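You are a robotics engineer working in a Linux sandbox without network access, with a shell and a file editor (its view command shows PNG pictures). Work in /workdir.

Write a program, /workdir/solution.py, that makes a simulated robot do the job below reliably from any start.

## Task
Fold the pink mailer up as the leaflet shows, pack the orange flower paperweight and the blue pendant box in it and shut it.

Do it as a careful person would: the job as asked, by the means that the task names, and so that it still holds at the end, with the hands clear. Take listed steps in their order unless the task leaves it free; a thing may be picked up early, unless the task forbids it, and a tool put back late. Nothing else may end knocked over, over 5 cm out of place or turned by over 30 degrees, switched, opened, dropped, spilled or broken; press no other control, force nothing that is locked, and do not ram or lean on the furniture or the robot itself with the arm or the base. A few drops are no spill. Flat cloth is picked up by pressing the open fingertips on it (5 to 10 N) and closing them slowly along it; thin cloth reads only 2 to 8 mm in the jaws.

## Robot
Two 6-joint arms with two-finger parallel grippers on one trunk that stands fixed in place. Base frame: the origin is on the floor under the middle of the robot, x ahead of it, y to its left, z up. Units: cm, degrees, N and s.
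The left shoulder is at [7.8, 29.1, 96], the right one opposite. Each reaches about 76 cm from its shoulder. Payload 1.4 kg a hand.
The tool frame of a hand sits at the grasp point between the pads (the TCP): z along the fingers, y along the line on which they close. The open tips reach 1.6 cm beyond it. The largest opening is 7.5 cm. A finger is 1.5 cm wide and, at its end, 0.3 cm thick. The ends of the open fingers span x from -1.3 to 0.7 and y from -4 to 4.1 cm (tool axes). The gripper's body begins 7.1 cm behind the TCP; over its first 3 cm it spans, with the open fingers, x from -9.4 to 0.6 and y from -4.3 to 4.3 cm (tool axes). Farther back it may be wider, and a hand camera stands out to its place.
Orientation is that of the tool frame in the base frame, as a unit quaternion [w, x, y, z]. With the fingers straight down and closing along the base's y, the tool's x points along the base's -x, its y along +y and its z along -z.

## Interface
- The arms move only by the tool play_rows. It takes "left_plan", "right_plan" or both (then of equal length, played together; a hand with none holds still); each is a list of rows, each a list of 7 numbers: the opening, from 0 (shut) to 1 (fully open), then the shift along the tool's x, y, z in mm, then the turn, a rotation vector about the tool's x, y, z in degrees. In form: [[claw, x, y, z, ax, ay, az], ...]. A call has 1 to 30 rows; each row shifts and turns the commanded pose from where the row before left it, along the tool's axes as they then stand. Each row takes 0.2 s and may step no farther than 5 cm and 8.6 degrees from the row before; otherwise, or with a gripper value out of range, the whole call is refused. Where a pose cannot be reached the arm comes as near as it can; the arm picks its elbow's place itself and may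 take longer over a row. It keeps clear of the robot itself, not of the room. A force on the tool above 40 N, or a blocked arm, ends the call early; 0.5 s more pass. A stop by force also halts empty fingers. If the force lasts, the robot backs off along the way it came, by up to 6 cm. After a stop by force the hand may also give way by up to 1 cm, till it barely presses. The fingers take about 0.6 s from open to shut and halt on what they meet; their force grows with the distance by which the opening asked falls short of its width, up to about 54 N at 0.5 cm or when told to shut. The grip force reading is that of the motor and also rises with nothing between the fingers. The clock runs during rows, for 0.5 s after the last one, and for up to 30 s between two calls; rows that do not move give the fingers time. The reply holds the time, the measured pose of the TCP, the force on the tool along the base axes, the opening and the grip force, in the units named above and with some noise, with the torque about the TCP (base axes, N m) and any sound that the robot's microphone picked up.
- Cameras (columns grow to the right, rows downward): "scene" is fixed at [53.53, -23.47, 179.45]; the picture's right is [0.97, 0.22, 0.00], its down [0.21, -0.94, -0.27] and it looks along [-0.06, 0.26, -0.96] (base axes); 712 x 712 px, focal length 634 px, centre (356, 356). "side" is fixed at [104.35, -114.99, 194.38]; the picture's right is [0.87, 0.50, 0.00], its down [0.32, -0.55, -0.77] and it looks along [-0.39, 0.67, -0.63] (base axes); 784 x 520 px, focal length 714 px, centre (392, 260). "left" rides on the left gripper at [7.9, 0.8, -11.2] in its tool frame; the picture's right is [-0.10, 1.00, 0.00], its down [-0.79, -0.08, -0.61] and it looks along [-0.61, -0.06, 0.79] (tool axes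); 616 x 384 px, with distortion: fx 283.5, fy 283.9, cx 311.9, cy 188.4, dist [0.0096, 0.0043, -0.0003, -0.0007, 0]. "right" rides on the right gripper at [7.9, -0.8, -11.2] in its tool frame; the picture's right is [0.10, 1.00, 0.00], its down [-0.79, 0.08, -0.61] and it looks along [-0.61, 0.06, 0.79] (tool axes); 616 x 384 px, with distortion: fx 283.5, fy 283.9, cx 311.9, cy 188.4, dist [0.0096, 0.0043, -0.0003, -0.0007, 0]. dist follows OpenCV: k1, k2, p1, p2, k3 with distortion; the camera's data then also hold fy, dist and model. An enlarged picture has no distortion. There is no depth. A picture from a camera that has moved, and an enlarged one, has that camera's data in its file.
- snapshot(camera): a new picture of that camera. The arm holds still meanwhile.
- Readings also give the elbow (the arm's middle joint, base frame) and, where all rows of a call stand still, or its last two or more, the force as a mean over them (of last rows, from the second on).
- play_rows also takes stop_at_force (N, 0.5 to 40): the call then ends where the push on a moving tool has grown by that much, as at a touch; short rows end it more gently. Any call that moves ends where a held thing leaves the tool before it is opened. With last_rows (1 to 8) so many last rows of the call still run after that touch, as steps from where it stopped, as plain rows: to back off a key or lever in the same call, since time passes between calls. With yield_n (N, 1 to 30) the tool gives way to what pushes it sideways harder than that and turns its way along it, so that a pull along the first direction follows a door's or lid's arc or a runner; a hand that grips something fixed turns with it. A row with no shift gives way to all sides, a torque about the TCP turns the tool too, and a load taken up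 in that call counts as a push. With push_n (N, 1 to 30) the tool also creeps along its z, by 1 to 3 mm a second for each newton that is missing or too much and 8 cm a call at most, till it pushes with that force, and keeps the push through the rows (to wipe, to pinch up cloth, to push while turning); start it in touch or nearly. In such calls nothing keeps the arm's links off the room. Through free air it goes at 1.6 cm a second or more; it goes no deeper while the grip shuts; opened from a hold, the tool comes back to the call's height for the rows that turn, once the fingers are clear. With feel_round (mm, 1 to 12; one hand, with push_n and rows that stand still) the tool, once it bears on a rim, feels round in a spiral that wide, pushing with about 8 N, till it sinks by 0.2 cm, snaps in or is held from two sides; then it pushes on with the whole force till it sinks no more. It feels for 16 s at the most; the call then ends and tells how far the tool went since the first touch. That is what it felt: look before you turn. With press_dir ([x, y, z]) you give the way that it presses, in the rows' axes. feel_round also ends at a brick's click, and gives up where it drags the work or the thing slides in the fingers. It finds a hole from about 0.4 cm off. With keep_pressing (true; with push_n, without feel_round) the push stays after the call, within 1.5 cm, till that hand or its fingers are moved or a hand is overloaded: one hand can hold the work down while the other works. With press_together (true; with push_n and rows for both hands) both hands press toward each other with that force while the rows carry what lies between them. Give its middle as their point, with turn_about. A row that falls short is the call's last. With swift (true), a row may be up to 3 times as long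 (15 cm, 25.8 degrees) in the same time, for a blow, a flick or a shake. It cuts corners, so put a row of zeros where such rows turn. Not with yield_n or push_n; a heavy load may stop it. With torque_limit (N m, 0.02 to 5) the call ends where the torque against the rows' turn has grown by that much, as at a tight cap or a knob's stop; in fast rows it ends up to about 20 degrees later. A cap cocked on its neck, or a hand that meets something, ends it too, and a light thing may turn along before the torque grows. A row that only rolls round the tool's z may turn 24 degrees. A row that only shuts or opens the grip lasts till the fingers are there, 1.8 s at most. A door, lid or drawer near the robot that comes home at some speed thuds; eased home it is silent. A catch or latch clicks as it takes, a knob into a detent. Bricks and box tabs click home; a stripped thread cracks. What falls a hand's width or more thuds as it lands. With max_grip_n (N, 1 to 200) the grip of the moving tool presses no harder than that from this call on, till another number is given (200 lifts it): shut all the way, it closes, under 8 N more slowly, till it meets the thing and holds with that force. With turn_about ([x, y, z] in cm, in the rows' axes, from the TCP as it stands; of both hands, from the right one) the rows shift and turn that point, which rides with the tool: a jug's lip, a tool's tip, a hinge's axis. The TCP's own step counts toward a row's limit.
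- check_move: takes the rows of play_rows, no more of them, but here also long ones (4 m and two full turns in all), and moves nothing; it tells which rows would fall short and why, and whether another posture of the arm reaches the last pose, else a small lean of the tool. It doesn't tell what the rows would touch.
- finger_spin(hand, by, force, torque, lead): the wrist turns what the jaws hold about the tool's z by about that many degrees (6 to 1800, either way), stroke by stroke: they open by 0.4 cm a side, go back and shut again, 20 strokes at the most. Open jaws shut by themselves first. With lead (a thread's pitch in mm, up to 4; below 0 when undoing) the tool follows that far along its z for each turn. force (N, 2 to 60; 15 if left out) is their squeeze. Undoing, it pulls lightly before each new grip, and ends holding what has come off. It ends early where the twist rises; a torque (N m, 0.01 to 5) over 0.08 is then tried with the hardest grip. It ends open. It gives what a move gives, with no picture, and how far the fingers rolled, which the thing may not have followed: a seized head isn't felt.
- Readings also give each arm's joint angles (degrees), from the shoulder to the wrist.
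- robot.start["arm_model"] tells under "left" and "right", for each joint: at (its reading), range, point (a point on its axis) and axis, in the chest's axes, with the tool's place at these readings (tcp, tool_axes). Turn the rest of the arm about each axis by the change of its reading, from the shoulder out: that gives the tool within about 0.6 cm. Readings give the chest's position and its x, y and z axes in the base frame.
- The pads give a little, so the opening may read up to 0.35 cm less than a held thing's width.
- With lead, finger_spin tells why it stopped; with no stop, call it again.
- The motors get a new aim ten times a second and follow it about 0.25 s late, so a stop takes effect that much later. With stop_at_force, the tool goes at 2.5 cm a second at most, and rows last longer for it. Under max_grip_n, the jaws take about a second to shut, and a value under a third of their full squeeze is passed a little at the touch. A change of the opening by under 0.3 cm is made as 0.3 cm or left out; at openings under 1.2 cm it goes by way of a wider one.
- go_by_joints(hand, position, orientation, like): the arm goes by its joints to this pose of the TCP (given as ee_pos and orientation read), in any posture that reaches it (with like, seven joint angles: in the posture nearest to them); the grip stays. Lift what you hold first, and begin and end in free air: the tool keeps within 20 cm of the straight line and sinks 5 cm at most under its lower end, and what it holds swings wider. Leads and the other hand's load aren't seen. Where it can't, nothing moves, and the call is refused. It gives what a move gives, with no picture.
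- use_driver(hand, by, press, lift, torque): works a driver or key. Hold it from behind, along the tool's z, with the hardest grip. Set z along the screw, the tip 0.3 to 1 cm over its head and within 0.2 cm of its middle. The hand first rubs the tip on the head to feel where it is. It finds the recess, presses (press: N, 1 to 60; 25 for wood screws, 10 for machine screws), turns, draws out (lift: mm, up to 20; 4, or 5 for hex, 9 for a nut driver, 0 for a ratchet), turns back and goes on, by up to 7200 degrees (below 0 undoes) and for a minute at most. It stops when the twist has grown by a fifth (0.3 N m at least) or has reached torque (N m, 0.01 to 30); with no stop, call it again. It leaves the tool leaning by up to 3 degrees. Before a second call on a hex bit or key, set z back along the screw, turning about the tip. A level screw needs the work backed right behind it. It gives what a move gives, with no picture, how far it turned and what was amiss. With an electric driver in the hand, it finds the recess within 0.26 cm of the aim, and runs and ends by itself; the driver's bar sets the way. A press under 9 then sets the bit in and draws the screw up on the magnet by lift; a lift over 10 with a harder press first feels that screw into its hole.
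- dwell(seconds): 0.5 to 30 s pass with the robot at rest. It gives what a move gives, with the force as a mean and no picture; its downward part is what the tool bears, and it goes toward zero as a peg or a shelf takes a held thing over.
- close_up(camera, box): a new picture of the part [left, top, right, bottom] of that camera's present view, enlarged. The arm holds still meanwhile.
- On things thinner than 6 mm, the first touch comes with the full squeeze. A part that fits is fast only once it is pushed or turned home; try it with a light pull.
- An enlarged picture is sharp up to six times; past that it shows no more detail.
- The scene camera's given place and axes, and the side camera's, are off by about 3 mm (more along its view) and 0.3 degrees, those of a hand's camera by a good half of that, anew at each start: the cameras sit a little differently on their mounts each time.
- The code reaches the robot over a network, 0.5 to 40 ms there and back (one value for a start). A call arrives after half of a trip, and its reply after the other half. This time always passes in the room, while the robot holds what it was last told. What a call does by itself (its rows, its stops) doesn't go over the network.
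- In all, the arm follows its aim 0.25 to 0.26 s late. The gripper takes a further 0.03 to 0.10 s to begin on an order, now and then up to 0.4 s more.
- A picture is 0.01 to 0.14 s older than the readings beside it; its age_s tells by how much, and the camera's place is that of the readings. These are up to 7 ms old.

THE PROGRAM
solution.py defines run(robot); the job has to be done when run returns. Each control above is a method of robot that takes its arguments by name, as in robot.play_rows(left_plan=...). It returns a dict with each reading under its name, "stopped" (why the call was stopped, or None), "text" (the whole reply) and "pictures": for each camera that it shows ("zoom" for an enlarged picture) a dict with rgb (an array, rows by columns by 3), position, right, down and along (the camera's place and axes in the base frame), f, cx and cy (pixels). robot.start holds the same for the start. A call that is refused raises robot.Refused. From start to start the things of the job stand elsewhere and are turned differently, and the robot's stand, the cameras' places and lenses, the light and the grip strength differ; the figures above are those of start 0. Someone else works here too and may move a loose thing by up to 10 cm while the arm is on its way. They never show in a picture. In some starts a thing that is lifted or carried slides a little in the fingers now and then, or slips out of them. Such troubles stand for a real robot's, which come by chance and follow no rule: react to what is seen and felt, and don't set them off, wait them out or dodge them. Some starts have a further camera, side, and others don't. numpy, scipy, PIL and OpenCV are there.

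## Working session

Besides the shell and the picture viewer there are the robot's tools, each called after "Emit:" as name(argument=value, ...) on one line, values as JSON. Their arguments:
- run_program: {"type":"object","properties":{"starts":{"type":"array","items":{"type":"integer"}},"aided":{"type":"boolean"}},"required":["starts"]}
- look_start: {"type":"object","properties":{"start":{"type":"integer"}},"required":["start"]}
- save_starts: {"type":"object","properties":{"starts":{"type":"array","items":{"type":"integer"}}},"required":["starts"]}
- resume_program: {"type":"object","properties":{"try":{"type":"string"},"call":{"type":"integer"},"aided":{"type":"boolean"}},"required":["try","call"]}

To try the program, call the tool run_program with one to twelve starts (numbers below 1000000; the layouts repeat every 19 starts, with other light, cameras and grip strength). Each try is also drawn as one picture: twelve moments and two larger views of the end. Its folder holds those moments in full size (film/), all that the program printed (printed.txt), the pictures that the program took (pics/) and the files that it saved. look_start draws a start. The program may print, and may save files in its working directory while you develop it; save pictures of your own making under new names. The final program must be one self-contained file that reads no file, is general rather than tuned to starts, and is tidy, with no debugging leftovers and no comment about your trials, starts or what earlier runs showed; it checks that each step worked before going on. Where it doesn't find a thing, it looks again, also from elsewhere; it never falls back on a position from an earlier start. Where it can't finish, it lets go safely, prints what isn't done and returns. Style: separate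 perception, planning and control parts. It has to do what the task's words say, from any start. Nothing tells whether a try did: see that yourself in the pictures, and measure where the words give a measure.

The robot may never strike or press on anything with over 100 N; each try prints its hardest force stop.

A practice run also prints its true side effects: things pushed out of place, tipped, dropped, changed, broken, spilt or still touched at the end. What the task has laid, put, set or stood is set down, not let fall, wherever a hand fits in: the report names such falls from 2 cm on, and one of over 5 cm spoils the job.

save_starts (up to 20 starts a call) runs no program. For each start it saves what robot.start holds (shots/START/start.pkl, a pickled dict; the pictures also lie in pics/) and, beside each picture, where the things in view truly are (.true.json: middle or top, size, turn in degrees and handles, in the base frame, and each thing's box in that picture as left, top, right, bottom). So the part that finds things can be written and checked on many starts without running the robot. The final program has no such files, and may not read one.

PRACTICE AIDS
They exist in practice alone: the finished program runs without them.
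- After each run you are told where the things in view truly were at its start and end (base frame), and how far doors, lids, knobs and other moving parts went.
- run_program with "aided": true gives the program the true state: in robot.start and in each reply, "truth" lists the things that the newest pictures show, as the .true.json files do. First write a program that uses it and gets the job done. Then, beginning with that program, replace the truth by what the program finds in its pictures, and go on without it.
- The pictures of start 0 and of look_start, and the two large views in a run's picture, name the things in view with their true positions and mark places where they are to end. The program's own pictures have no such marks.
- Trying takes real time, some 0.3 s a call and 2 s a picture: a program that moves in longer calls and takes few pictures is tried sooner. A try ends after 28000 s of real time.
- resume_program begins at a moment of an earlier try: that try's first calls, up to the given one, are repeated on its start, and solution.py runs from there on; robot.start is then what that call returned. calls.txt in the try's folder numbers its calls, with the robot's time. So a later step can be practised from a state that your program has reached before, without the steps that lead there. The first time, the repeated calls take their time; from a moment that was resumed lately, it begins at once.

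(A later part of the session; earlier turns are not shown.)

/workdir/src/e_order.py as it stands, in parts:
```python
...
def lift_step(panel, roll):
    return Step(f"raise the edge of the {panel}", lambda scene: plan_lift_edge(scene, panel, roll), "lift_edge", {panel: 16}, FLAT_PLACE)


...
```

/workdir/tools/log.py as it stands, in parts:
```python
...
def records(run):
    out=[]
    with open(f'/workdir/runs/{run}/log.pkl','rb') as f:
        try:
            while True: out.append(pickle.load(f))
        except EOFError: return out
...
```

Emit:
run_program(starts=[9,7,2,3], aided=true)

```text
start 9: the program ran to its end; ended at 1524 s after 797 calls; force stops 0; side effects: none; picture: runs/086_start9/film.png
truly, at the start (base frame, cm): pink mailer middle [41.8, 21.4, 74.1], turned -86.0 degrees; orange flower paperweight middle [52.8, -17.4, 76.2], turned -56.0 degrees; pink mailer inside top [42.2, 21.4, 74.3], turned -86.0 degrees; blue pendant box middle [61.5, -11.5, 76.1], turned -51.0 degrees; pink mailer front wall middle [34.1, 20.8, 74.1], turned to 0.0 degrees (shut 90.0, open 0.0); pink mailer left front ear middle [33.4, 31.5, 74.1], turned to -0.0 degrees (shut 90.0, open 0.0); pink mailer right front ear middle [35.0, 10.1, 74.1], turned to -0.0 degrees (shut 90.0, open 0.0); pink mailer left outer wall middle [41.0, 32.8, 74.1], turned to -0.0 degrees (shut 90.0, open 0.0); pink mailer right outer wall middle [42.7, 9.9, 74.1], turned to -0.0 degrees (shut 90.0, open 0.0); pink mailer left wall top middle [40.8, 35.8, 74.1], turned to -0.0 degrees (shut 90.0, open 0.0); pink mailer back wall middle [49.6, 21.9, 74.1], turned to -0.0 degrees (shut 90.0, open 0.0); pink mailer left inner wall middle [40.6, 38.7, 74.1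], turned to -0.0 degrees (shut 90.0, open 0.0); pink mailer right wall top middle [42.9, 6.9, 74.1], turned to -0.0 degrees (shut 90.0, open 0.0); pink mailer left back ear middle [48.7, 32.6, 74.1], turned to 0.0 degrees (shut 90.0, open 0.0); pink mailer right back ear middle [50.3, 11.2, 74.1], turned to 0.0 degrees (shut 90.0, open 0.0); pink mailer right inner wall middle [43.1, 4.0, 74.1], turned to -0.0 degrees (shut 90.0, open 0.0)
truly, at the end (base frame, cm): pink mailer middle [45.1, 11.3, 74.1], turned -79.0 degrees; orange flower paperweight middle [45.7, 7.5, 75.4], turned -52.0 degrees; pink mailer inside top [45.5, 11.4, 74.3], turned -79.0 degrees; blue pendant box middle [44.6, 15.0, 75.3], turned -82.0 degrees; pink mailer left wall top middle [43.5, 19.7, 79.4], turned to 92.0 degrees (shut 90.0, open 0.0); pink mailer left front ear middle [40.6, 19.2, 76.7], turned to 89.4 degrees (shut 90.0, open 0.0); pink mailer left outer wall middle [43.4, 20.0, 76.8], turned to 89.5 degrees (shut 90.0, open 0.0); pink mailer left lid wing middle [43.7, 18.9, 77.3], turned to 90.4 degrees (shut 90.0, open 0.0); pink mailer left inner wall middle [43.6, 19.3, 76.9], turned to 87.2 degrees (shut 90.0, open 0.0); pink mailer left back ear middle [46.3, 20.2, 76.6], turned to 89.4 degrees (shut 90.0, open 0.0); pink mailer lid middle [45.2, 11.4, 79.2], turned to 91.4 degrees (shut 90.0, open 0.0); pink mailer front wall middle [40.0, 10.4, 76.8], turned to 89.2 degrees (shut 90.0, open 0.0); pink mailer tuck flap middle [40.3, 10.4, 76.7], turned to 88.1 degrees (shut 90.0, open 0.0); pink mailer back wall middle [50.1, 12.3, 76.8], turned to 91.3 degrees (shut 90.0, open 0.0); pink mailer right wall top middle [46.7, 3.0, 79.5], turned to 83.1 degrees (shut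 90.0, open 0.0); pink mailer right lid wing middle [46.6, 3.8, 77.3], turned to 89.9 degrees (shut 90.0, open 0.0)
truly, parts that move: pink mailer front wall turns from 90 (shut) to 0 (open) degrees: 0 at the start, 0 to 159.7 on the way, 89.2 at the end; pink mailer left front ear turns from 90 (shut) to 0 (open) degrees: -0 at the start, -74.5 to 157.2 on the way, 89.4 at the end; pink mailer right front ear turns from 90 (shut) to 0 (open) degrees: -0 at the start, -74.5 to 154.6 on the way, 89.4 at the end; pink mailer left outer wall turns from 90 (shut) to 0 (open) degrees: -0 at the start, -0.1 to 90.6 on the way, 89.5 at the end; pink mailer right outer wall turns from 90 (shut) to 0 (open) degrees: -0 at the start, -0.1 to 90.7 on the way, 89.5 at the end; pink mailer left wall top turns from 90 (shut) to 0 (open) degrees: -0 at the start, -0.6 to 96.3 on the way, 92 at the end; pink mailer back wall turns from 90 (shut) to 0 (open) degrees: -0 at the start, -0 to 91.5 on the way, 91.3 at the end; pink mailer left inner wall turns from 90 (shut) to 0 (open) degrees: -0 at the start, -0.1 to 115 on the way, 87.2 at the end
9 LOW=90 LWT=93 LIW=86 LLW=90 | err [-0.34 -0.02  0.67] RWT=-26 RIW=24 LWT=-29 LIW=18
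MARK 712  stage 8 t 0 real 1798
  plan right 29
   in_place [-0.01  0.02 -0.07] 0.89 171
LOOK [ 49.45  10.96 -92.85] FW=92 BW=91 L=-3 RFE=88 RBE=92 ROW=90 RWT=57 RIW=121 RLW=90 LFE=88 LBE=90 LOW=90 LWT=65 LIW=104 LLW=91 cpu 2.3
TRUE [ 49.8  10.9 -93. ] FW=91 BW=90 RFE=89 RBE=89 ROW=90 RWT=83 RIW=96 RLW=90 LFE=89 LBE=89 LOW=90 LWT=93 LIW=86 LLW=90 | err [-0.35  0.06  0.15] RWT=-26 RIW=24 LWT=-28 LIW=18
MARK 734  stage 8 t 0 real 1841
STEP bend the tuck flap call 734
  plan right 24
   in_place [-0.    0.01 -0.01] 0.90 175
LOOK [ 49.45  10.91 -92.78] FW=91 BW=91 L=-2 TF=52 RFE=88 RBE=92 ROW=90 RWT=57 RIW=121 RLW=90 LFE=88 LBE=90 LOW=90 LWT=64 LIW=104 LLW=91 cpu 1.7
TRUE [ 49.8  10.9 -93. ] FW=91 BW=90 TF=50 RFE=89 RBE=89 ROW=90 RWT=83 RIW=96 RLW=90 LFE=89 LBE=89 LOW=90 LWT=92 LIW=87 LLW=90 | err [-0.35  0.01  0.22] RWT=-26 RIW=24 LWT=-28 LIW=17
MARK 754  stage 8 t 0 real 1919
STEP fold in the tuck flap call 754
   find_place [ 44  12 -80] cpu 0.3
  move to [ 44  12 -80]
   plan_move (array([ 44.,  12., -80.]), 'right', np.float64(19.4), [array([-3.  , -5.07,  3.3 ])]) cpu 0.3
   in_place [ 0.01 -0.    0.05] 0.83 137
LOOK [ 44.6   11.92 -80.36] FW=91 BW=91 L=-1 TF=51 RFE=88 RBE=92 ROW=90 RWT=57 RIW=121 RLW=91 LFE=88 LBE=90 LOW=90 LWT=64 LIW=104 LLW=90 cpu 2.2
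TRUE [ 44.9  11.9 -81. ] FW=90 BW=90 TF=50 RFE=89 RBE=89 ROW=90 RWT=83 RIW=96 RLW=90 LFE=89 LBE=89 LOW=90 LWT=92 LIW=87 LLW=90 | err [-0.3   0.02  0.64] RWT=-26 RIW=24 LWT=-28 LIW=17
MARK 765  stage 8 t 0 real 1944
  plan left 7
   in_place [-0.02  0.03  0.  ] 0.84 108
LOOK [ 45.08  11.39 -80.5 ] FW=91 BW=92 L=32 TF=85 RFE=88 RBE=92 ROW=90 RWT=57 RIW=121 RLW=90 LFE=100 LBE=90 LOW=90 LWT=64 LIW=104 LLW=92 cpu 6.2
TRUE [ 45.4  11.3 -81. ] FW=90 BW=91 L=33 TF=83 RFE=89 RBE=89 ROW=90 RWT=83 RIW=96 RLW=90 LFE=89 LBE=89 LOW=90 LWT=92 LIW=87 LLW=90 | err [-0.32  0.09  0.5 ] RWT=-26 RIW=24 LFE=11 LWT=-28 LIW=17
MARK 777  stage 8 t 0 real 1993
STEP shut the lid call 777
  plan left 1
   in_place [ 0.   -0.    0.04] 0.89 96
LOOK [ 44.77  11.41 -79.06] FW=90 BW=92 L=90 TF=85 RFE=88 RBE=92 ROW=90 RWT=56 RIW=121 RLW=90 LFE=81 LBE=90 LOW=90 LWT=62 LIW=104 LLW=92 cpu 5.8
TRUE [ 45.1  11.3 -79. ] FW=89 BW=91 L=91 TF=88 RFE=89 RBE=89 ROW=90 RWT=83 RIW=96 RLW=90 LFE=89 LBE=89 LOW=90 LWT=92 LIW=87 LLW=90 | err [-0.33  0.11 -0.06] RWT=-27 RIW=25 LFE=-8 LWT=-30 LIW=16
MARK 797  stage 8 t 0 real 2043

start 7: the program ran to its end; ended at 1376 s after 711 calls; force stops 1, the hardest at 40 N; side effects: none; picture: runs/086_start7/film.png
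truly, at the start (base frame, cm): pink mailer middle [48.6, 22.3, 74.2], turned -105.0 degrees; orange flower paperweight middle [45.6, -13.9, 76.2], turned -130.0 degrees; pink mailer inside top [49.0, 22.2, 74.3], turned -105.0 degrees; blue pendant box middle [53.6, -20.6, 76.1], turned -125.0 degrees; pink mailer left front ear middle [43.9, 34.6, 74.1], turned to 0.0 degrees (shut 90.0, open 0.0); pink mailer front wall middle [41.1, 24.3, 74.2], turned to 0.0 degrees (shut 90.0, open 0.0); pink mailer left inner wall middle [53.1, 39.1, 74.2], turned to 0.0 degrees (shut 90.0, open 0.0); pink mailer left wall top middle [52.3, 36.3, 74.2], turned to 0.0 degrees (shut 90.0, open 0.0); pink mailer left outer wall middle [51.6, 33.4, 74.2], turned to 0.0 degrees (shut 90.0, open 0.0); purple gift board middle [50.2, -17.8, 74.5], turned -130.0 degrees
truly, at the end (base frame, cm): pink mailer middle [38.4, 11.5, 74.1], turned -91.0 degrees; orange flower paperweight middle [38.8, 7.6, 75.4], turned -97.0 degrees; pink mailer inside top [38.8, 11.5, 74.3], turned -91.0 degrees; blue pendant box middle [37.3, 14.3, 75.3], turned -91.0 degrees; pink mailer left lid wing middle [39.2, 19.3, 82.6], turned to 87.8 degrees (shut 90.0, open 0.0); pink mailer tuck flap middle [35.9, 11.6, 86.7], turned to 84.2 degrees (shut 90.0, open 0.0); pink mailer left wall top middle [38.5, 20.0, 79.5], turned to 85.3 degrees (shut 90.0, open 0.0); pink mailer left front ear middle [35.6, 20.1, 76.6], turned to 89.4 degrees (shut 90.0, open 0.0); pink mailer left outer wall middle [38.5, 20.4, 76.8], turned to 89.5 degrees (shut 90.0, open 0.0); pink mailer lid middle [40.7, 11.5, 83.6], turned to 32.5 degrees (shut 90.0, open 0.0); pink mailer left inner wall middle [38.5, 19.6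, 76.9], turned to 93.9 degrees (shut 90.0, open 0.0); pink mailer left back ear middle [41.4, 20.0, 76.6], turned to 89.4 degrees (shut 90.0, open 0.0); pink mailer front wall middle [33.3, 11.6, 76.8], turned to 90.7 degrees (shut 90.0, open 0.0); pink mailer right lid wing middle [38.9, 3.8, 82.6], turned to 89.5 degrees (shut 90.0, open 0.0); pink mailer back wall middle [43.5, 11.4, 76.8], turned to 91.1 degrees (shut 90.0, open 0.0); purple gift board middle [50.2, -17.8, 74.5], turned -130.0 degrees
truly, parts that move: pink mailer left front ear turns from 90 (shut) to 0 (open) degrees: 0 at the start, -30.8 to 149.9 on the way, 89.4 at the end; pink mailer front wall turns from 90 (shut) to 0 (open) degrees: 0 at the start, 0 to 147.5 on the way, 90.7 at the end; pink mailer left inner wall turns from 90 (shut) to 0 (open) degrees: 0 at the start, 0 to 104.9 on the way, 93.9 at the end; pink mailer left wall top turns from 90 (shut) to 0 (open) degrees: 0 at the start, -0.9 to 94.5 on the way, 85.3 at the end; pink mailer left outer wall turns from 90 (shut) to 0 (open) degrees: 0 at the start, -0.1 to 90.5 on the way, 89.5 at the end; pink mailer right front ear turns from 90 (shut) to 0 (open) degrees: -0 at the start, -30.8 to 161.2 on the way, 89.5 at the end; pink mailer right outer wall turns from 90 (shut) to 0 (open) degrees: -0 at the start, -0.1 to 90.6 on the way, 89.6 at the end; pink mailer right wall top turns from 90 (shut) to 0 (open) degrees: -0 at the start, -0.7 to 93.6 on the way, 79.8 at the end
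=93 LOW=90 LWT=60 LIW=120 LLW=89 cpu 3.3
TRUE [ 42.1   8.8 -83. ] FW=90 BW=90 TF=-1 RFE=90 RBE=89 ROW=90 RWT=80 RIW=99 RLW=62 LFE=89 LBE=89 LOW=90 LWT=85 LIW=94 LLW=89 | err [-0.11  0.19  0.08] RFE=-4 RWT=-30 RIW=5 LBE=3 LWT=-26 LIW=26
MARK 646  stage 7 t 0 real 1573
STEP fold in the right lid wing call 646
  plan right 32
   in_place [-0.03  0.    0.09] 0.92 163
LOOK [ 41.92   9.08 -83.25] FW=92 BW=91 L=-2 TF=-1 RFE=86 RBE=87 ROW=90 RWT=50 RIW=105 RLW=90 LFE=92 LBE=93 LOW=90 LWT=60 LIW=120 LLW=84 cpu 3.2
TRUE [ 42.    8.9 -83. ] FW=91 BW=90 TF=-1 RFE=90 RBE=90 ROW=90 RWT=80 RIW=99 RLW=90 LFE=89 LBE=89 LOW=90 LWT=85 LIW=94 LLW=84 | err [-0.08  0.18 -0.25] RFE=-4 RWT=-30 RIW=5 LBE=3 LWT=-25 LIW=26
MARK 665  stage 7 t 0 real 1641
STAGE tuck the lid in
STEP bend the tuck flap call 665
  plan right 43
   in_place [ 0.01  0.03 -0.18] 0.83 161
TEXT 674 ['the left forearm leant on something, up to 8 N']
TEXT 676 ['the left forearm leant on something, up to 12 N']
TEXT 677 ['the left forearm leant on something, up to 13 N']
LOOK [ 41.95   9.03 -81.55] FW=91 BW=91 TF=51 RFE=86 RBE=87 ROW=90 RWT=50 RIW=105 RLW=90 LFE=92 LBE=93 LOW=90 LWT=61 LIW=120 LLW=84 cpu 3.5
TRUE [ 42.    8.9 -82. ] FW=91 BW=90 TF=50 RFE=90 RBE=90 ROW=90 RWT=80 RIW=99 RLW=90 LFE=89 LBE=89 LOW=90 LWT=85 LIW=94 LLW=84 | err [-0.05  0.13  0.45] RFE=-4 RWT=-29 RIW=5 LBE=3 LWT=-25 LIW=26
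MARK 685  stage 8 t 0 real 1727
STEP fold in the tuck flap call 685
  plan left 5
   in_place [-0.    0.01 -0.04] 0.94 236
TEXT 691 ['stopped in row 11 (left hand): the held thing left the tool; the commanded pose is now the measured one']
LOOK [ 38.6   10.73 -91.71] FW=91 BW=91 L=3 TF=71 RFE=85 RBE=87 ROW=90 RWT=51 RIW=105 RLW=90 LFE=92 LBE=93 LOW=90 LWT=61 LIW=120 LLW=84 cpu 7.4
TRUE [ 38.7  10.6 -92. ] FW=91 BW=90 L=4 TF=70 RFE=90 RBE=89 ROW=90 RWT=80 RIW=99 RLW=90 LFE=89 LBE=89 LOW=90 LWT=85 LIW=94 LLW=84 | err [-0.1   0.13  0.29] RFE=-5 RWT=-29 RIW=5 LBE=3 LWT=-24 LIW=26
MARK 699  stage 8 t 0 real 1779
STEP fold in the tuck flap call 699
  plan right 15
   in_place [0.01 0.01 0.17] 0.45 181
LOOK [ 38.27  11.71 -91.01] FW=91 BW=91 L=92 TF=84 RFE=84 RBE=87 ROW=90 RWT=84 RIW=105 RLW=90 LFE=92 LBE=93 LOW=91 LWT=61 LIW=120 LLW=84 cpu 6.9
TRUE [ 38.4  11.5 -91. ] FW=91 BW=91 L=32 TF=84 RFE=90 RBE=90 ROW=90 RWT=80 RIW=99 RLW=90 LFE=89 LBE=89 LOW=90 LWT=85 LIW=94 LLW=88 | err [-0.13  0.21 -0.01] L=59 RFE=-5 RWT=4 RIW=5 LBE=3 LWT=-24 LIW=26 LLW=-4
MARK 711  stage 8 t 0 real 1835

start 2: the program ran to its end; ended at 521 s after 275 calls; force stops 0; side effects: none; picture: runs/086_start2/film.png
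truly, at the start (base frame, cm): pink mailer middle [32.1, 16.1, 74.1], turned -15.0 degrees; orange flower paperweight middle [55.0, -10.1, 76.2], turned -26.0 degrees; pink mailer inside top [32.2, 16.5, 74.3], turned -15.0 degrees; blue pendant box middle [59.6, -0.7, 76.1], turned -21.0 degrees; pink mailer back wall middle [34.1, 23.7, 74.1], turned to -0.0 degrees (shut 90.0, open 0.0); pink mailer right back ear middle [44.4, 20.8, 74.1], turned to 0.0 degrees (shut 90.0, open 0.0); pink mailer right outer wall middle [43.2, 13.2, 74.1], turned to -0.0 degrees (shut 90.0, open 0.0); pink mailer front wall middle [30.1, 8.6, 74.1], turned to 0.0 degrees (shut 90.0, open 0.0); pink mailer lid middle [36.1, 31.0, 74.1], turned to -0.0 degrees (shut 90.0, open 0.0); pink mailer left back ear middle [23.7, 26.3, 74.1], turned to 0.0 degrees (shut 90.0, open 0.0); pink mailer right wall top middle [46.1, 12.4, 74.1], turned to -0.0 degrees (shut 90.0, open 0.0); pink mailer left outer wall middle [21.0, 19.0, 74.1], turned to -0.0 degrees (shut 90.0, open 0.0); pink mailer right lid wing middle [45.4, 28.7, 74.1], turned to 0.0 degrees (shut 90.0, open 0.0); pink mailer right front ear middle [40.5, 6.0, 74.1], turned to -0.0 degrees (shut 90.0, open 0.0); pink mailer right inner wall middle [48.9, 11.7, 74.1], turned to -0.0 degrees (shut 90.0, open 0.0); pink mailer left lid wing middle [26.8, 33.6, 74.1], turned to 0.0 degrees (shut 90.0, open 0.0)
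truly, at the end (base frame, cm): pink mailer middle [27.9, 11.8, 74.2], turned -102.0 degrees; orange flower paperweight middle [55.0, -10.1, 76.2], turned -26.0 degrees; pink mailer inside top [28.3, 11.7, 74.3], turned -102.0 degrees; blue pendant box middle [59.6, -0.7, 76.1], turned -21.0 degrees; pink mailer left front ear middle [23.8, 23.2, 76.7], turned to -36.1 degrees (shut 90.0, open 0.0); pink mailer left inner wall middle [31.5, 28.8, 74.2], turned to -0.0 degrees (shut 90.0, open 0.0); pink mailer left wall top middle [30.9, 25.9, 74.2], turned to -0.0 degrees (shut 90.0, open 0.0); pink mailer left outer wall middle [30.3, 23.0, 74.2], turned to 0.0 degrees (shut 90.0, open 0.0); pink mailer left back ear middle [37.6, 20.6, 74.7], turned to 15.0 degrees (shut 90.0, open 0.0); pink mailer front wall middle [22.9, 12.8, 76.8], turned to 90.4 degrees (shut 90.0, open 0.0); pink mailer left lid wing middle [45.1, 17.9, 74.2], turned to 0.5 degrees (shut 90.0, open 0.0); pink mailer back wall middle [35.6, 10.1, 74.2], turned to 0.2 degrees (shut 90.0, open 0.0); mailer leaflet middle [64.2, 37.7, 87.3], turned -50.0 degrees; pink mailer lid middle [43.0, 8.5, 74.2], turned to 0.5 degrees (shut 90.0, open 0.0); pink mailer right front ear middle [19.5, 3.0, 76.7], turned to -36.1 degrees (shut 90.0, open 0.0); pink mailer right inner wall middle [24.3, -5.2, 74.2], turned to -0.0 degrees (shut 90.0, open 0.0)
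truly, parts that move: pink mailer back wall turns from 90 (shut) to 0 (open) degrees: -0 at the start, -0 to 0.6 on the way, 0.2 at the end; pink mailer right back ear turns from 90 (shut) to 0 (open) degrees: 0 at the start, 0 to 0.4 on the way, 0.4 at the end; pink mailer right outer wall turns from 90 (shut) to 0 (open) degrees: -0 at the start, -0 to 0.4 on the way, 0 at the end; pink mailer front wall turns from 90 (shut) to 0 (open) degrees: 0 at the start, 0 to 157.7 on the way, 90.4 at the end; pink mailer lid turns from 90 (shut) to 0 (open) degrees: -0 at the start, -0 to 0.6 on the way, 0.5 at the end; pink mailer left back ear turns from 90 (shut) to 0 (open) degrees: 0 at the start, 0 to 41.1 on the way, 15 at the end; pink mailer right wall top turns from 90 (shut) to 0 (open) degrees: -0 at the start, -0 to -0 on the way, -0 at the end; pink mailer left outer wall turns from 90 (shut) to 0 (open) degrees: -0 at the start, -0 to 0.2 on the way, 0 at the end
 fold up the back wall call 230
   find_place [  28   12 -102] cpu 4.1
  move to [  28   12 -102]
   plan_move (array([  28.,   12., -102.]), 'left', np.float64(3.0), [array([-3.  , -5.06,  3.3 ])]) cpu 0.4
LOOK [  27.89   11.93 -102.2 ] FW=91 BW=-1 L=2 RFE=-37 RBE=-2 ROW=-1 RWT=2 RIW=2 RLW=-2 LFE=-36 LBE=14 LOW=1 LWT=-2 LIW=-1 cpu 1.5
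TRUE [  27.7   11.7 -102. ] FW=91 RFE=-36 LFE=-36 LBE=15 | err [ 0.19  0.23 -0.2 ] 
MARK 241  stage 3 t 0 real 555
   find_place [  28   12 -102] cpu 4.1
  move to [  28   12 -102]
Trying to fold up the back wall: the arms can't get at it
LOOK [  27.89   11.94 -102.21] FW=91 BW=-1 L=2 RFE=-36 RBE=-2 ROW=-1 RWT=2 RIW=2 RLW=-2 LFE=-36 LBE=14 LOW=2 LWT=-2 LIW=-1 cpu 3.5
TRUE [  27.7   11.7 -102. ] FW=91 RFE=-36 LFE=-36 LBE=15 | err [ 0.19  0.24 -0.21] 
MARK 245  stage 3 t 0 real 578
STEP fold up the back wall call 245
   find_place [ 34  18 -86] cpu 2.3
  move to [ 34  18 -86]
   plan_move (array([ 34.,  18., -86.]), 'left', np.float64(2.5), [array([-3.  , -5.09,  3.3 ])]) cpu 0.4
LOOK [ 34.02  17.72 -86.1 ] FW=91 L=1 RFE=-37 RBE=-1 ROW=-1 RIW=1 RLW=-2 LFE=-36 LBE=16 LOW=2 LWT=-3 LIW=-1 cpu 1.5
TRUE [ 33.9  17.5 -86. ] FW=90 RFE=-36 LFE=-36 LBE=15 | err [ 0.12  0.22 -0.1 ] 
MARK 256  stage 3 t 0 real 605
   find_place [  28   12 -102] cpu 4.0
  move to [  28   12 -102]
   plan_move (array([  28.,   12., -102.]), 'left', np.float64(2.4), [array([-3.  , -5.09,  3.3 ])]) cpu 0.4
LOOK [  28.09   12.03 -101.84] FW=91 BW=-1 L=2 RFE=-36 RBE=-2 RWT=1 RIW=2 RLW=-2 LFE=-36 LBE=15 LOW=2 LWT=-3 LIW=-2 cpu 1.4
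TRUE [  27.9   11.8 -102. ] FW=90 RFE=-36 LFE=-36 LBE=15 | err [0.19 0.23 0.16] 
MARK 267  stage 3 t 0 real 633
Trying to fold up the back wall: the arms can't get at it
LOOK [  28.09   12.03 -101.85] FW=91 L=2 RFE=-36 RBE=-2 RWT=2 RIW=2 RLW=-2 LFE=-36 LBE=14 LOW=2 LWT=-3 LIW=-2 cpu 3.4
TRUE [  27.9   11.8 -102. ] FW=90 RFE=-36 LFE=-36 LBE=15 | err [0.19 0.23 0.15] 
MARK 271  stage 3 t 0 real 644
STEP fold up the back wall call 271
   find_place [  28   12 -102] cpu 4.1
  move to [  28   12 -102]
   find_place [  28   12 -102] cpu 4.1
  move to [  28   12 -102]
Trying to fold up the back wall: the arms can't get at it
LOOK [  28.09   12.04 -101.85] FW=91 BW=-1 L=2 RFE=-36 RBE=-2 ROW=-1 RWT=2 RIW=2 RLW=-2 LFE=-36 LBE=14 LOW=2 LWT=-3 LIW=-2 cpu 3.4
TRUE [  27.9   11.8 -102. ] FW=90 RFE=-36 LFE=-36 LBE=15 | err [0.19 0.24 0.15] 
MARK 275  stage 3 t 0 real 672
STUCK failed to fold up the back wall

start 3: the program ran to its end; ended at 1196 s after 640 calls; force stops 0; side effects: none; picture: runs/086_start3/film.png
truly, at the start (base frame, cm): pink mailer middle [41.2, 17.9, 74.1], turned -63.0 degrees; orange flower paperweight middle [43.4, -19.4, 76.2], turned -81.0 degrees; pink mailer inside top [41.6, 18.1, 74.3], turned -63.0 degrees; blue pendant box middle [53.8, -17.8, 76.1], turned -76.0 degrees; pink mailer front wall middle [34.3, 14.3, 74.1], turned to 0.0 degrees (shut 90.0, open 0.0); pink mailer left outer wall middle [35.9, 28.1, 74.1], turned to -0.0 degrees (shut 90.0, open 0.0); pink mailer left front ear middle [29.5, 23.9, 74.1], turned to -0.0 degrees (shut 90.0, open 0.0); pink mailer back wall middle [48.2, 21.5, 74.1], turned to -0.0 degrees (shut 90.0, open 0.0); pink mailer left wall top middle [34.6, 30.8, 74.1], turned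 to -0.0 degrees (shut 90.0, open 0.0); pink mailer left back ear middle [43.1, 30.9, 74.1], turned to 0.0 degrees (shut 90.0, open 0.0); pink mailer left inner wall middle [33.2, 33.3, 74.1], turned to -0.0 degrees (shut 90.0, open 0.0); pink mailer right outer wall middle [46.5, 7.7, 74.1], turned to -0.0 degrees (shut 90.0, open 0.0); pink mailer right front ear middle [39.3, 4.8, 74.1], turned to -0.0 degrees (shut 90.0, open 0.0); pink mailer right back ear middle [52.9, 11.9, 74.1], turned to 0.0 degrees (shut 90.0, open 0.0); pink mailer lid middle [54.9, 25.0, 74.1], turned to -0.0 degrees (shut 90.0, open 0.0); pink mailer left lid wing middle [50.6, 33.5, 74.1], turned to 0.0 degrees (shut 90.0, open 0.0)
truly, at the end (base frame, cm): pink mailer middle [42.6, 7.9, 74.1], turned -82.0 degrees; orange flower paperweight middle [43.4, -19.4, 76.2], turned -81.0 degrees; pink mailer inside top [43.0, 8.0, 74.3], turned -82.0 degrees; blue pendant box middle [42.2, 10.5, 75.3], turned -82.0 degrees; pink mailer tuck flap middle [48.1, 8.7, 91.7], turned to -0.0 degrees (shut 90.0, open 0.0); pink mailer left lid wing middle [46.5, 18.2, 84.5], turned to -1.0 degrees (shut 90.0, open 0.0); pink mailer left wall top middle [41.3, 16.4, 79.5], turned to 80.3 degrees (shut 90.0, open 0.0); pink mailer left front ear middle [38.4, 15.9, 76.7], turned to 89.4 degrees (shut 90.0, open 0.0); pink mailer lid middle [47.9, 8.7, 84.4], turned to -0.7 degrees (shut 90.0, open 0.0); pink mailer left inner wall middle [41.4, 16.0, 77.0], turned to 98.8 degrees (shut 90.0, open 0.0); pink mailer left outer wall middle [41.3, 16.7, 76.8], turned to 89.5 degrees (shut 90.0, open 0.0); pink mailer left back ear middle [44.3, 16.8, 76.7], turned to 89.4 degrees (shut 90.0, open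 0.0); pink mailer front wall middle [37.5, 7.2, 76.8], turned to 89.3 degrees (shut 90.0, open 0.0); pink mailer right lid wing middle [49.3, -0.8, 84.5], turned to -0.6 degrees (shut 90.0, open 0.0); pink mailer right wall top middle [43.8, -0.5, 79.5], turned to 82.9 degrees (shut 90.0, open 0.0); pink mailer right front ear middle [40.9, -0.9, 76.7], turned to 89.4 degrees (shut 90.0, open 0.0)
truly, parts that move: pink mailer front wall turns from 90 (shut) to 0 (open) degrees: 0 at the start, 0 to 147.2 on the way, 89.3 at the end; pink mailer left outer wall turns from 90 (shut) to 0 (open) degrees: -0 at the start, -0.5 to 90.6 on the way, 89.5 at the end; pink mailer left front ear turns from 90 (shut) to 0 (open) degrees: -0 at the start, -29.6 to 159.3 on the way, 89.4 at the end; pink mailer back wall turns from 90 (shut) to 0 (open) degrees: -0 at the start, -0 to 90.5 on the way, 89.2 at the end; pink mailer left wall top turns from 90 (shut) to 0 (open) degrees: -0 at the start, -0.6 to 95.6 on the way, 80.3 at the end; pink mailer left back ear turns from 90 (shut) to 0 (open) degrees: 0 at the start, 0 to 148.9 on the way, 89.4 at the end; pink mailer left inner wall turns from 90 (shut) to 0 (open) degrees: -0 at the start, -0.2 to 107.8 on the way, 98.8 at the end; pink mailer right outer wall turns from 90 (shut) to 0 (open) degrees: -0 at the start, -0.1 to 90.6 on the way, 89.5 at the end
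2.94  20.12 -81.91] FW=88 BW=41 L=-4 TF=2 RFE=93 RBE=92 ROW=-1 RWT=2 RIW=19 RLW=-2 LFE=96 LBE=89 LWT=-3 LIW=23 cpu 1.6
TRUE [ 42.9  20.1 -82. ] FW=87 BW=39 RFE=92 RBE=91 RIW=20 LFE=95 LBE=88 LIW=20 | err [0.04 0.02 0.09] LWT=-3
MARK 468  stage 5 t 0 real 1122
  plan right 46
   in_place [0.01 0.01 0.01] 0.93 453
TEXT 519 ['heard: click']
LOOK [ 42.3   19.7  -81.39] FW=89 BW=91 L=-2 RFE=93 RBE=92 ROW=91 RWT=47 RIW=121 RLW=-1 LFE=95 LBE=90 LWT=-3 LIW=23 cpu 4.5
TRUE [ 42.2  19.7 -81. ] FW=89 BW=90 L=-1 RFE=89 RBE=89 ROW=90 RWT=80 RIW=99 LFE=94 LBE=89 LIW=20 | err [ 0.1  -0.   -0.39] RFE=4 RWT=-33 RIW=22
MARK 530  stage 5 t 0 real 1291
STEP roll in the left side call 530
   find_place [ 43   8 -82] cpu 0.7
  move to [ 43   8 -82]
   plan_move (array([ 43.,   8., -82.]), 'left', np.float64(0.3), [array([ 3. , -5.2,  3.3])]) cpu 0.4
   in_place [-0.01 -0.01 -0.18] 0.45 234
LOOK [ 42.78   8.01 -81.95] FW=90 BW=90 L=-1 RFE=96 RBE=92 ROW=91 RWT=49 RIW=121 LFE=95 LBE=90 LWT=-3 LIW=23 cpu 2.9
TRUE [ 42.7   8.  -82. ] FW=89 BW=90 RFE=89 RBE=89 ROW=90 RWT=80 RIW=99 LFE=94 LBE=89 LIW=20 | err [0.08 0.01 0.05] RFE=7 RWT=-31 RIW=22
MARK 542  stage 5 t 0 real 1317
  plan left 47
   in_place [-0.01  0.01 -0.08] 0.91 270
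TEXT 581 ['stopped in row 1 (left hand): the held thing left the tool; the commanded pose is now the measured one']
TEXT 591 ['heard: click']
LOOK [ 42.7    7.94 -81.47] FW=89 BW=90 L=-1 RFE=97 RBE=92 ROW=91 RWT=53 RIW=121 LFE=80 LBE=82 LOW=90 LWT=91 LIW=99 cpu 15.0
TRUE [ 42.6   7.9 -82. ] FW=89 BW=89 RFE=89 RBE=89 ROW=90 RWT=83 RIW=96 LFE=89 LBE=89 LOW=90 LWT=80 LIW=99 LLW=-1 | err [0.1  0.04 0.53] RFE=7 RWT=-30 RIW=25 LFE=-9 LBE=-8 LWT=11
MARK 602  stage 5 t 0 real 1488
STAGE pack the paperweight and the pendant box
  plan right 8
LOOK [ 42.69   7.97 -81.58] FW=90 BW=90 L=-1 RFE=92 RBE=92 ROW=91 RWT=54 RIW=122 LFE=81 LBE=84 LOW=90 LWT=91 LIW=99 cpu 3.7
TRUE [ 42.6   7.9 -82. ] FW=89 BW=89 RFE=89 RBE=89 ROW=90 RWT=83 RIW=96 LFE=89 LBE=89 LOW=90 LWT=80 LIW=99 LLW=-1 | err [0.09 0.07 0.42] RWT=-29 RIW=25 LFE=-9 LBE=-5 LWT=11
MARK 622  stage 6 t 0 real 1521
STUCK the blue pendant box isn't to be seen
TEXT 639 ['left hand out of reach, approached as far as the arm can: row 4 (row 4: joint 4 at its end (1 is at the shoulder); short by 0.6 cm and 0.0 degrees)']
TEXT 640 ['right hand out of reach, approached as far as the arm can: row 4 (row 4: joint 4 at its end (1 is at the shoulder); short by 0.9 cm and 0.0 degrees)']
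```

View /workdir/runs/086_start9/film.png

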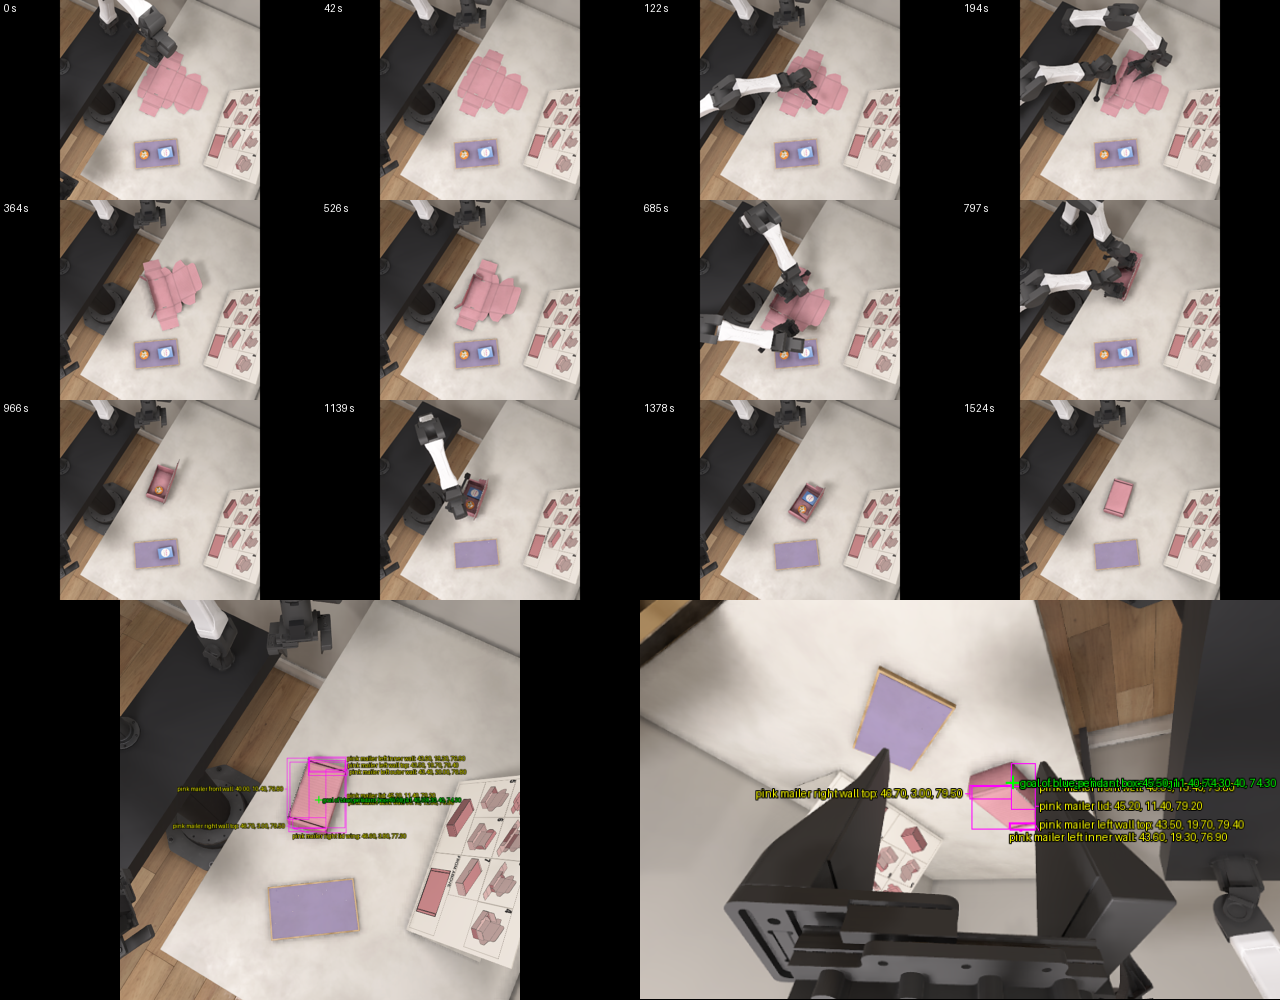

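```bash
cd /workdir; for s in 9 7 2 3; do echo "== $s"; grep -E "^(STEP|TEXT|TOUCH|Trying|STUCK|  plan|  move)" runs/086_start$s/printed.txt | sed -e 's/STEP //; s/raise the edge of/lift/; s/; the commanded pose.*//; s/ call / @/' | cut -c1-130 | tr '\n' ';' | sed 's/;  plan/ /g; s/;  move to/ ->/g' | tr ';' '\n'; done
```

```text
== 9
TOUCH left 0.0 [-0.09 -0.14] [-0.24  0.11]
TOUCH left 32.0 [ 0.03 -0.06] [-0.11  0.06]
TOUCH right 40.0 [-0.26 -0.46] [-0.26 -0.14]
lift the front wall @79  left 15
fold up the front wall @95  right 34
lift the left back ear @128  left 1
fold up the back wall @144 -> [ 44  15 -46]  left 57
lift the left inner wall @183  left 6
lift the right inner wall @199 -> [ 40  12 -78]  left 10
fold in the left front ear @227  left 19
fold in the right front ear @257 -> [ 43  14 -82]  right 5
fold in the left back ear @301  left 18
fold in the right back ear @327 -> [ 39   8 -90]  right 47
roll in the right side @367 -> [ 43  20 -82]  right 32
TEXT 432 ['heard: click']
roll in the left side @443  left 44
TEXT 490 ['heard: click']  right 17
Trying to pack: the jaws missed the orange flower paperweight  right 17  right 25  left 9
bend the left lid wing @580  left 13
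fold in the left lid wing @600  left 7
bend the right lid wing @619 -> [ 42   0 -80]  right 25
bend the right lid wing @660  right 25
fold in the right lid wing @680  right 14
bend the tuck flap @701 -> [ 44  12 -80]  right 29
bend the tuck flap @734  right 24
fold in the tuck flap @754 -> [ 44  12 -80]  left 7
shut the lid @777  left 1
== 7
TOUCH left 8.0 [ 0.01 -0.07] [-0.29  0.03]
TOUCH left 32.0 [ 0.06 -0.04] [-0.27  0.13]
TOUCH right 56.0 [-0.32 -0.5 ] [-0.27 -0.31]
pull the blank from under the leaflet @79  right 6
lift the front wall @96 -> [ 40  18 -78]  left 9
TEXT 124 ['stopped in row 1 (left hand): the force on the tool passed its limit at 40 N (the readings are from after the stop)
Trying to lift the front wall: an arm was stopped by what it met
lift the front wall @131  left 15
fold up the front wall @147  right 34
lift the left back ear @180  left 2
fold up the back wall @196 -> [ 44  15 -62]  left 50
lift the left inner wall @235  left 2
lift the right inner wall @251  right 20
fold in the left front ear @267  left 16
fold in the right front ear @298  right 8
fold in the left back ear @328  left 29
fold in the right back ear @354 -> [ 39  17 -90]  right 36
roll in the right side @393 -> [ 43  23 -82]  right 44
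TEXT 456 ['heard: click']
roll in the left side @467 -> [ 43   8 -82]  left 47
TEXT 528 ['heard: click']  right 9  right 15
bend the left lid wing @587  left 13
fold in the left lid wing @607  left 6
bend the right lid wing @626  right 33
fold in the right lid wing @646  right 32
bend the tuck flap @665  right 43
TEXT 674 ['the left forearm leant on something, up to 8 N']
TEXT 676 ['the left forearm leant on something, up to 12 N']
TEXT 677 ['the left forearm leant on something, up to 13 N']
fold in the tuck flap @685  left 5
TEXT 691 ['stopped in row 11 (left hand): the held thing left the tool
fold in the tuck flap @699  right 15
== 2
TOUCH left 0.0 [0.04 0.03] [ 0.1  -0.12]
TOUCH left 32.0 [0.06 0.01] [0.23 0.07]
TOUCH right 24.0 [-0.16 -0.3 ] [-0.09 -0.1 ]
TOUCH right 32.0 [-0.13 -0.24] [-0.1  -0.29]
lift the front wall @84  left 1
fold up the front wall @100  right 9
fold up the front wall @127  right 13
lift the left back ear @154  left 9
fold up the back wall @170 -> [  28   12 -110] -> [  28   12 -110]
Trying to fold up the back wall: the arms can't get at it
fold up the back wall @198 -> [  28   12 -110] -> [  28   12 -110]
Trying to fold up the back wall: the arms can't get at it
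fold up the back wall @202 -> [ 28  15 -94] -> [  28   12 -110]
Trying to fold up the back wall: the arms can't get at it
fold up the back wall @230 -> [  28   12 -102] -> [  28   12 -102]
Trying to fold up the back wall: the arms can't get at it
fold up the back wall @245 -> [ 34  18 -86] -> [  28   12 -102]
Trying to fold up the back wall: the arms can't get at it
fold up the back wall @271 -> [  28   12 -102] -> [  28   12 -102]
Trying to fold up the back wall: the arms can't get at it
STUCK failed to fold up the back wall
== 3
TOUCH left 0.0 [0.09 0.01] [-0.16 -0.01]
TOUCH left 32.0 [0.16 0.09] [-0.22  0.13]
TOUCH right 32.0 [-0.24 -0.35] [-0.09 -0.31]
TOUCH right 40.0 [-0.19 -0.35] [-0.44 -0.22]
lift the front wall @85  left 3
lift the front wall @101  left 3
lift the front wall @117 -> [ 40  12 -78]  left 5
fold up the front wall @143  right 36
lift the left back ear @174  left 3
fold up the back wall @190 -> [ 42  12 -62]  left 49
lift the left inner wall @229  left 2
lift the left inner wall @245  left 2
lift the left inner wall @261 -> [ 40  12 -78]  left 1
lift the right inner wall @289  left 11
fold in the left front ear @305  left 17
fold in the left front ear @332  left 7
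fold in the right front ear @360  right 4
fold in the left back ear @390  left 14
fold in the right back ear @415 -> [ 39  17 -90]  right 41
roll in the right side @456 -> [ 43  20 -82]  right 46
TEXT 519 ['heard: click']
roll in the left side @530 -> [ 43   8 -82]  left 47
TEXT 581 ['stopped in row 1 (left hand): the held thing left the tool
TEXT 591 ['heard: click']  right 8
STUCK the blue pendant box isn't to be seen
TEXT 639 ['left hand out of reach, approached as far as the arm can: row 4 (row 4: joint 4 at its end (1 is at the shoulder)
 shor
TEXT 640 ['right hand out of reach, approached as far as the arm can: row 4 (row 4: joint 4 at its end (1 is at the shoulder)
 sho
```

```bash
cd /workdir && cat > /tmp/g.py <<'EOF'
import sys; sys.path.insert(0,'/workdir/tools')
from log import *
for s in (9,7,2,3):
    R=records(f'086_start{s}'); print(s)
    for c in ('pinch',):
        print('  ',' '.join(f"{r['n']}{r['chain'][0][:5]}{h[0]}:{x['gap']:.2f}/{x['grip']:.0f}" for r in R if c in r['chain'] for h,x in r['arms'].items() if h+'_plan' in r['kw']))
    e=[(x['gap'],x['grip']) for r in R if r['chain'][-1:]==['push_along'] or r['chain'][-2:]==['push_along','work'] for h,x in r['arms'].items() if x['agap']==0 and x['gap']<.15]
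    e=np.array(e); print('   shut',len(e),e.min(0),e.max(0),e.mean(0))
    print('   lifts',' '.join(f"{r['n']}:{x['gap']:.1f}" for r in R if r['chain'][-2:]==['lift_edge','wait'] for h,x in r['arms'].items() if x['agap']==0))
EOF
python3 /tmp/g.py; python3 tools/log.py 086_start7 119 126; python3 tools/log.py 086_start3 87 96;  python3 tools/log.py 086_start3 132 138
```

```text
9
   148shiftl:0.27/24 163turn_l:0.24/30 171turn_l:0.24/30 203shiftl:0.27/24 231sweepr:0.28/24 261shiftl:0.28/21 273sweepl:0.27/24 331shiftl:0.27/23 371shiftl:0.27/24 383fold_l:0.22/30 447fold_r:0.91/20 584turn_r:0.91/20 588turn_l:0.22/31 604squeer:0.28/24 623shiftl:0.27/23 634shiftl:0.28/24 645turn_l:0.00/36 649turn_r:0.00/0 664turn_l:0.28/23 668turn_r:0.22/36 684squeel:0.28/23 705shiftl:0.28/24 716turn_l:0.00/11 720turn_r:0.00/14 738turn_l:0.91/23 742turn_r:0.22/35 758shiftr:0.28/25
   shut 67 [ 0.  38.2] [ 0.  44.5] [ 0.         40.18059701]
   lifts 88:4.9 137:4.3 192:4.7 220:4.6
7
   200shiftl:0.24/23 215turn_l:0.26/28 223turn_l:0.24/27 271sweepr:0.29/27 302sweepl:0.26/27 358shiftl:0.24/22 397shiftl:0.24/23 409fold_l:0.24/28 471shiftl:0.26/22 483fold_r:0.93/10 591turn_r:0.89/29 595turn_l:0.23/33 611squeer:0.29/27 630turn_l:0.92/16 634turn_r:0.23/32 650squeel:0.24/28 669turn_l:0.26/27 673turn_r:0.23/32
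   shut 63 [ 0.  34.8] [ 0.  41.5] [ 0.         38.03174603]
   lifts 140:4.9 189:4.4 244:4.7 260:4.7
2
   174shiftl:0.26/24 186shiftl:0.26/24 206shiftl:0.26/24 218shiftl:0.26/24 233shiftl:0.26/24 248shiftl:0.26/24 259shiftl:0.26/25
   shut 21 [ 0.  40.2] [ 0.  44.1] [ 0.         42.01428571]
   lifts 93:0.0 163:4.2
3
   194shiftl:0.27/21 209turn_l:0.23/27 217turn_l:0.23/27 265shiftl:0.27/21 309sweepr:0.27/29 336sweepr:0.27/27 364sweepl:0.27/26 419shiftl:0.27/22 460shiftl:0.27/21 472fold_l:0.23/26 534shiftl:0.27/22 546fold_r:0.91/16
   shut 69 [ 0. 32.] [ 0.  39.8] [ 0.         36.52463768]
   lifts 94:0.0 110:0.0 136:4.8 183:4.3 238:0.0 254:0.0 282:4.6 298:4.0
120 lift_edge |L -3.0,-7.9,0.5 lag 0.0,0.4,0.2 ld 0,0,0 f 1,0,-5 g 7.42/0
121 lift_edge>trim |L -3.0,-7.8,0.5 lag 0.0,0.4,0.2 ld 0,0,0 f 0,1,2 g 7.42/0
122 lift_edge>trim |L -3.0,-7.5,0.6 lag -0.0,-0.0,0.1 ld 0,0,0 f 1,2,3 g 7.42/0
123 lift_edge |L -3.7,-8.1,-0.4 lag 0.7,0.6,0.7 ld 0,0,-26 f -0,1,-26 g 7.42/0
124 lift_edge |L -3.3,-7.4,0.3 lag 0.3,-0.1,0.0 ld 0,0,-26 f 1,1,-6 g 7.08/5 stopped in row 1 (left hand): the force on the tool passed its limit at 40 N (the readings are from after the stop); the commanded pose is now the measured one
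125 release>let_go |L -3.1,-8.9,0.4 lag -0.3,1.5,-0.2 ld 0,0,0 f 0,2,-12 g 7.47/0
126 release>let_go |L -4.6,-7.6,4.3 lag -0.0,-0.1,0.2 ld 0,0,0 f -1,1,3 g 7.50/0
88 lift_edge |L -3.2,-7.6,0.5 lag 0.2,0.1,0.1 ld 0,0,0 f -0,-2,-3 g 7.49/0
89 lift_edge>trim |L -3.2,-7.5,0.5 lag 0.2,0.0,0.2 ld 0,0,0 f 0,-1,2 g 7.49/0
90 lift_edge>trim |L -3.1,-7.4,0.5 lag 0.1,-0.0,0.1 ld 0,0,0 f -0,-1,4 g 7.49/0
91 lift_edge |L -3.6,-8.1,-0.2 lag 0.6,0.6,0.4 ld 0,0,-26 f 0,-2,-26 g 7.45/0
92 lift_edge |L -3.7,-8.3,-0.2 lag 0.7,0.8,0.4 ld 0,0,-26 f -0,0,-29 g 6.23/19
93 lift_edge |L -3.0,-4.8,0.2 lag 0.0,-1.7,2.5 ld 0,0,-26 f 2,1,-19 g 0.00/39
94 lift_edge>wait
95 lift_edge |L -3.0,-7.3,2.7 lag 0.0,0.8,0.1 ld 0,0,-26 f 0,3,-25 g 7.33/0
96 lift_edge |L -2.6,-6.4,5.7 lag -0.4,-0.1,0.1 ld 0,0,0 f -1,1,2 g 7.49/0
132 lift_edge>trim |L -2.8,-7.3,0.7 lag -0.2,-0.1,0.0 ld 0,0,0 f 1,1,2 g 7.49/0
133 lift_edge |L -3.6,-8.1,-0.2 lag 0.6,0.7,0.5 ld 0,0,-26 f -1,3,-30 g 7.49/0
134 lift_edge |L -3.6,-7.9,-0.2 lag 0.6,0.5,0.5 ld 0,0,-26 f -2,3,-28 g 6.31/17
135 lift_edge |L -3.2,-6.7,1.9 lag 0.2,0.2,0.9 ld 0,0,-26 f -0,3,-24 g 4.79/20
136 lift_edge>wait
137 lift_edge |L -3.1,-7.3,2.7 lag 0.1,0.8,0.1 ld 0,0,-26 f -2,4,-26 g 7.30/0
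138 lift_edge |L -2.8,-6.5,5.5 lag -0.2,0.0,0.5 ld 0,0,0 f -0,0,3 g 7.49/0
```

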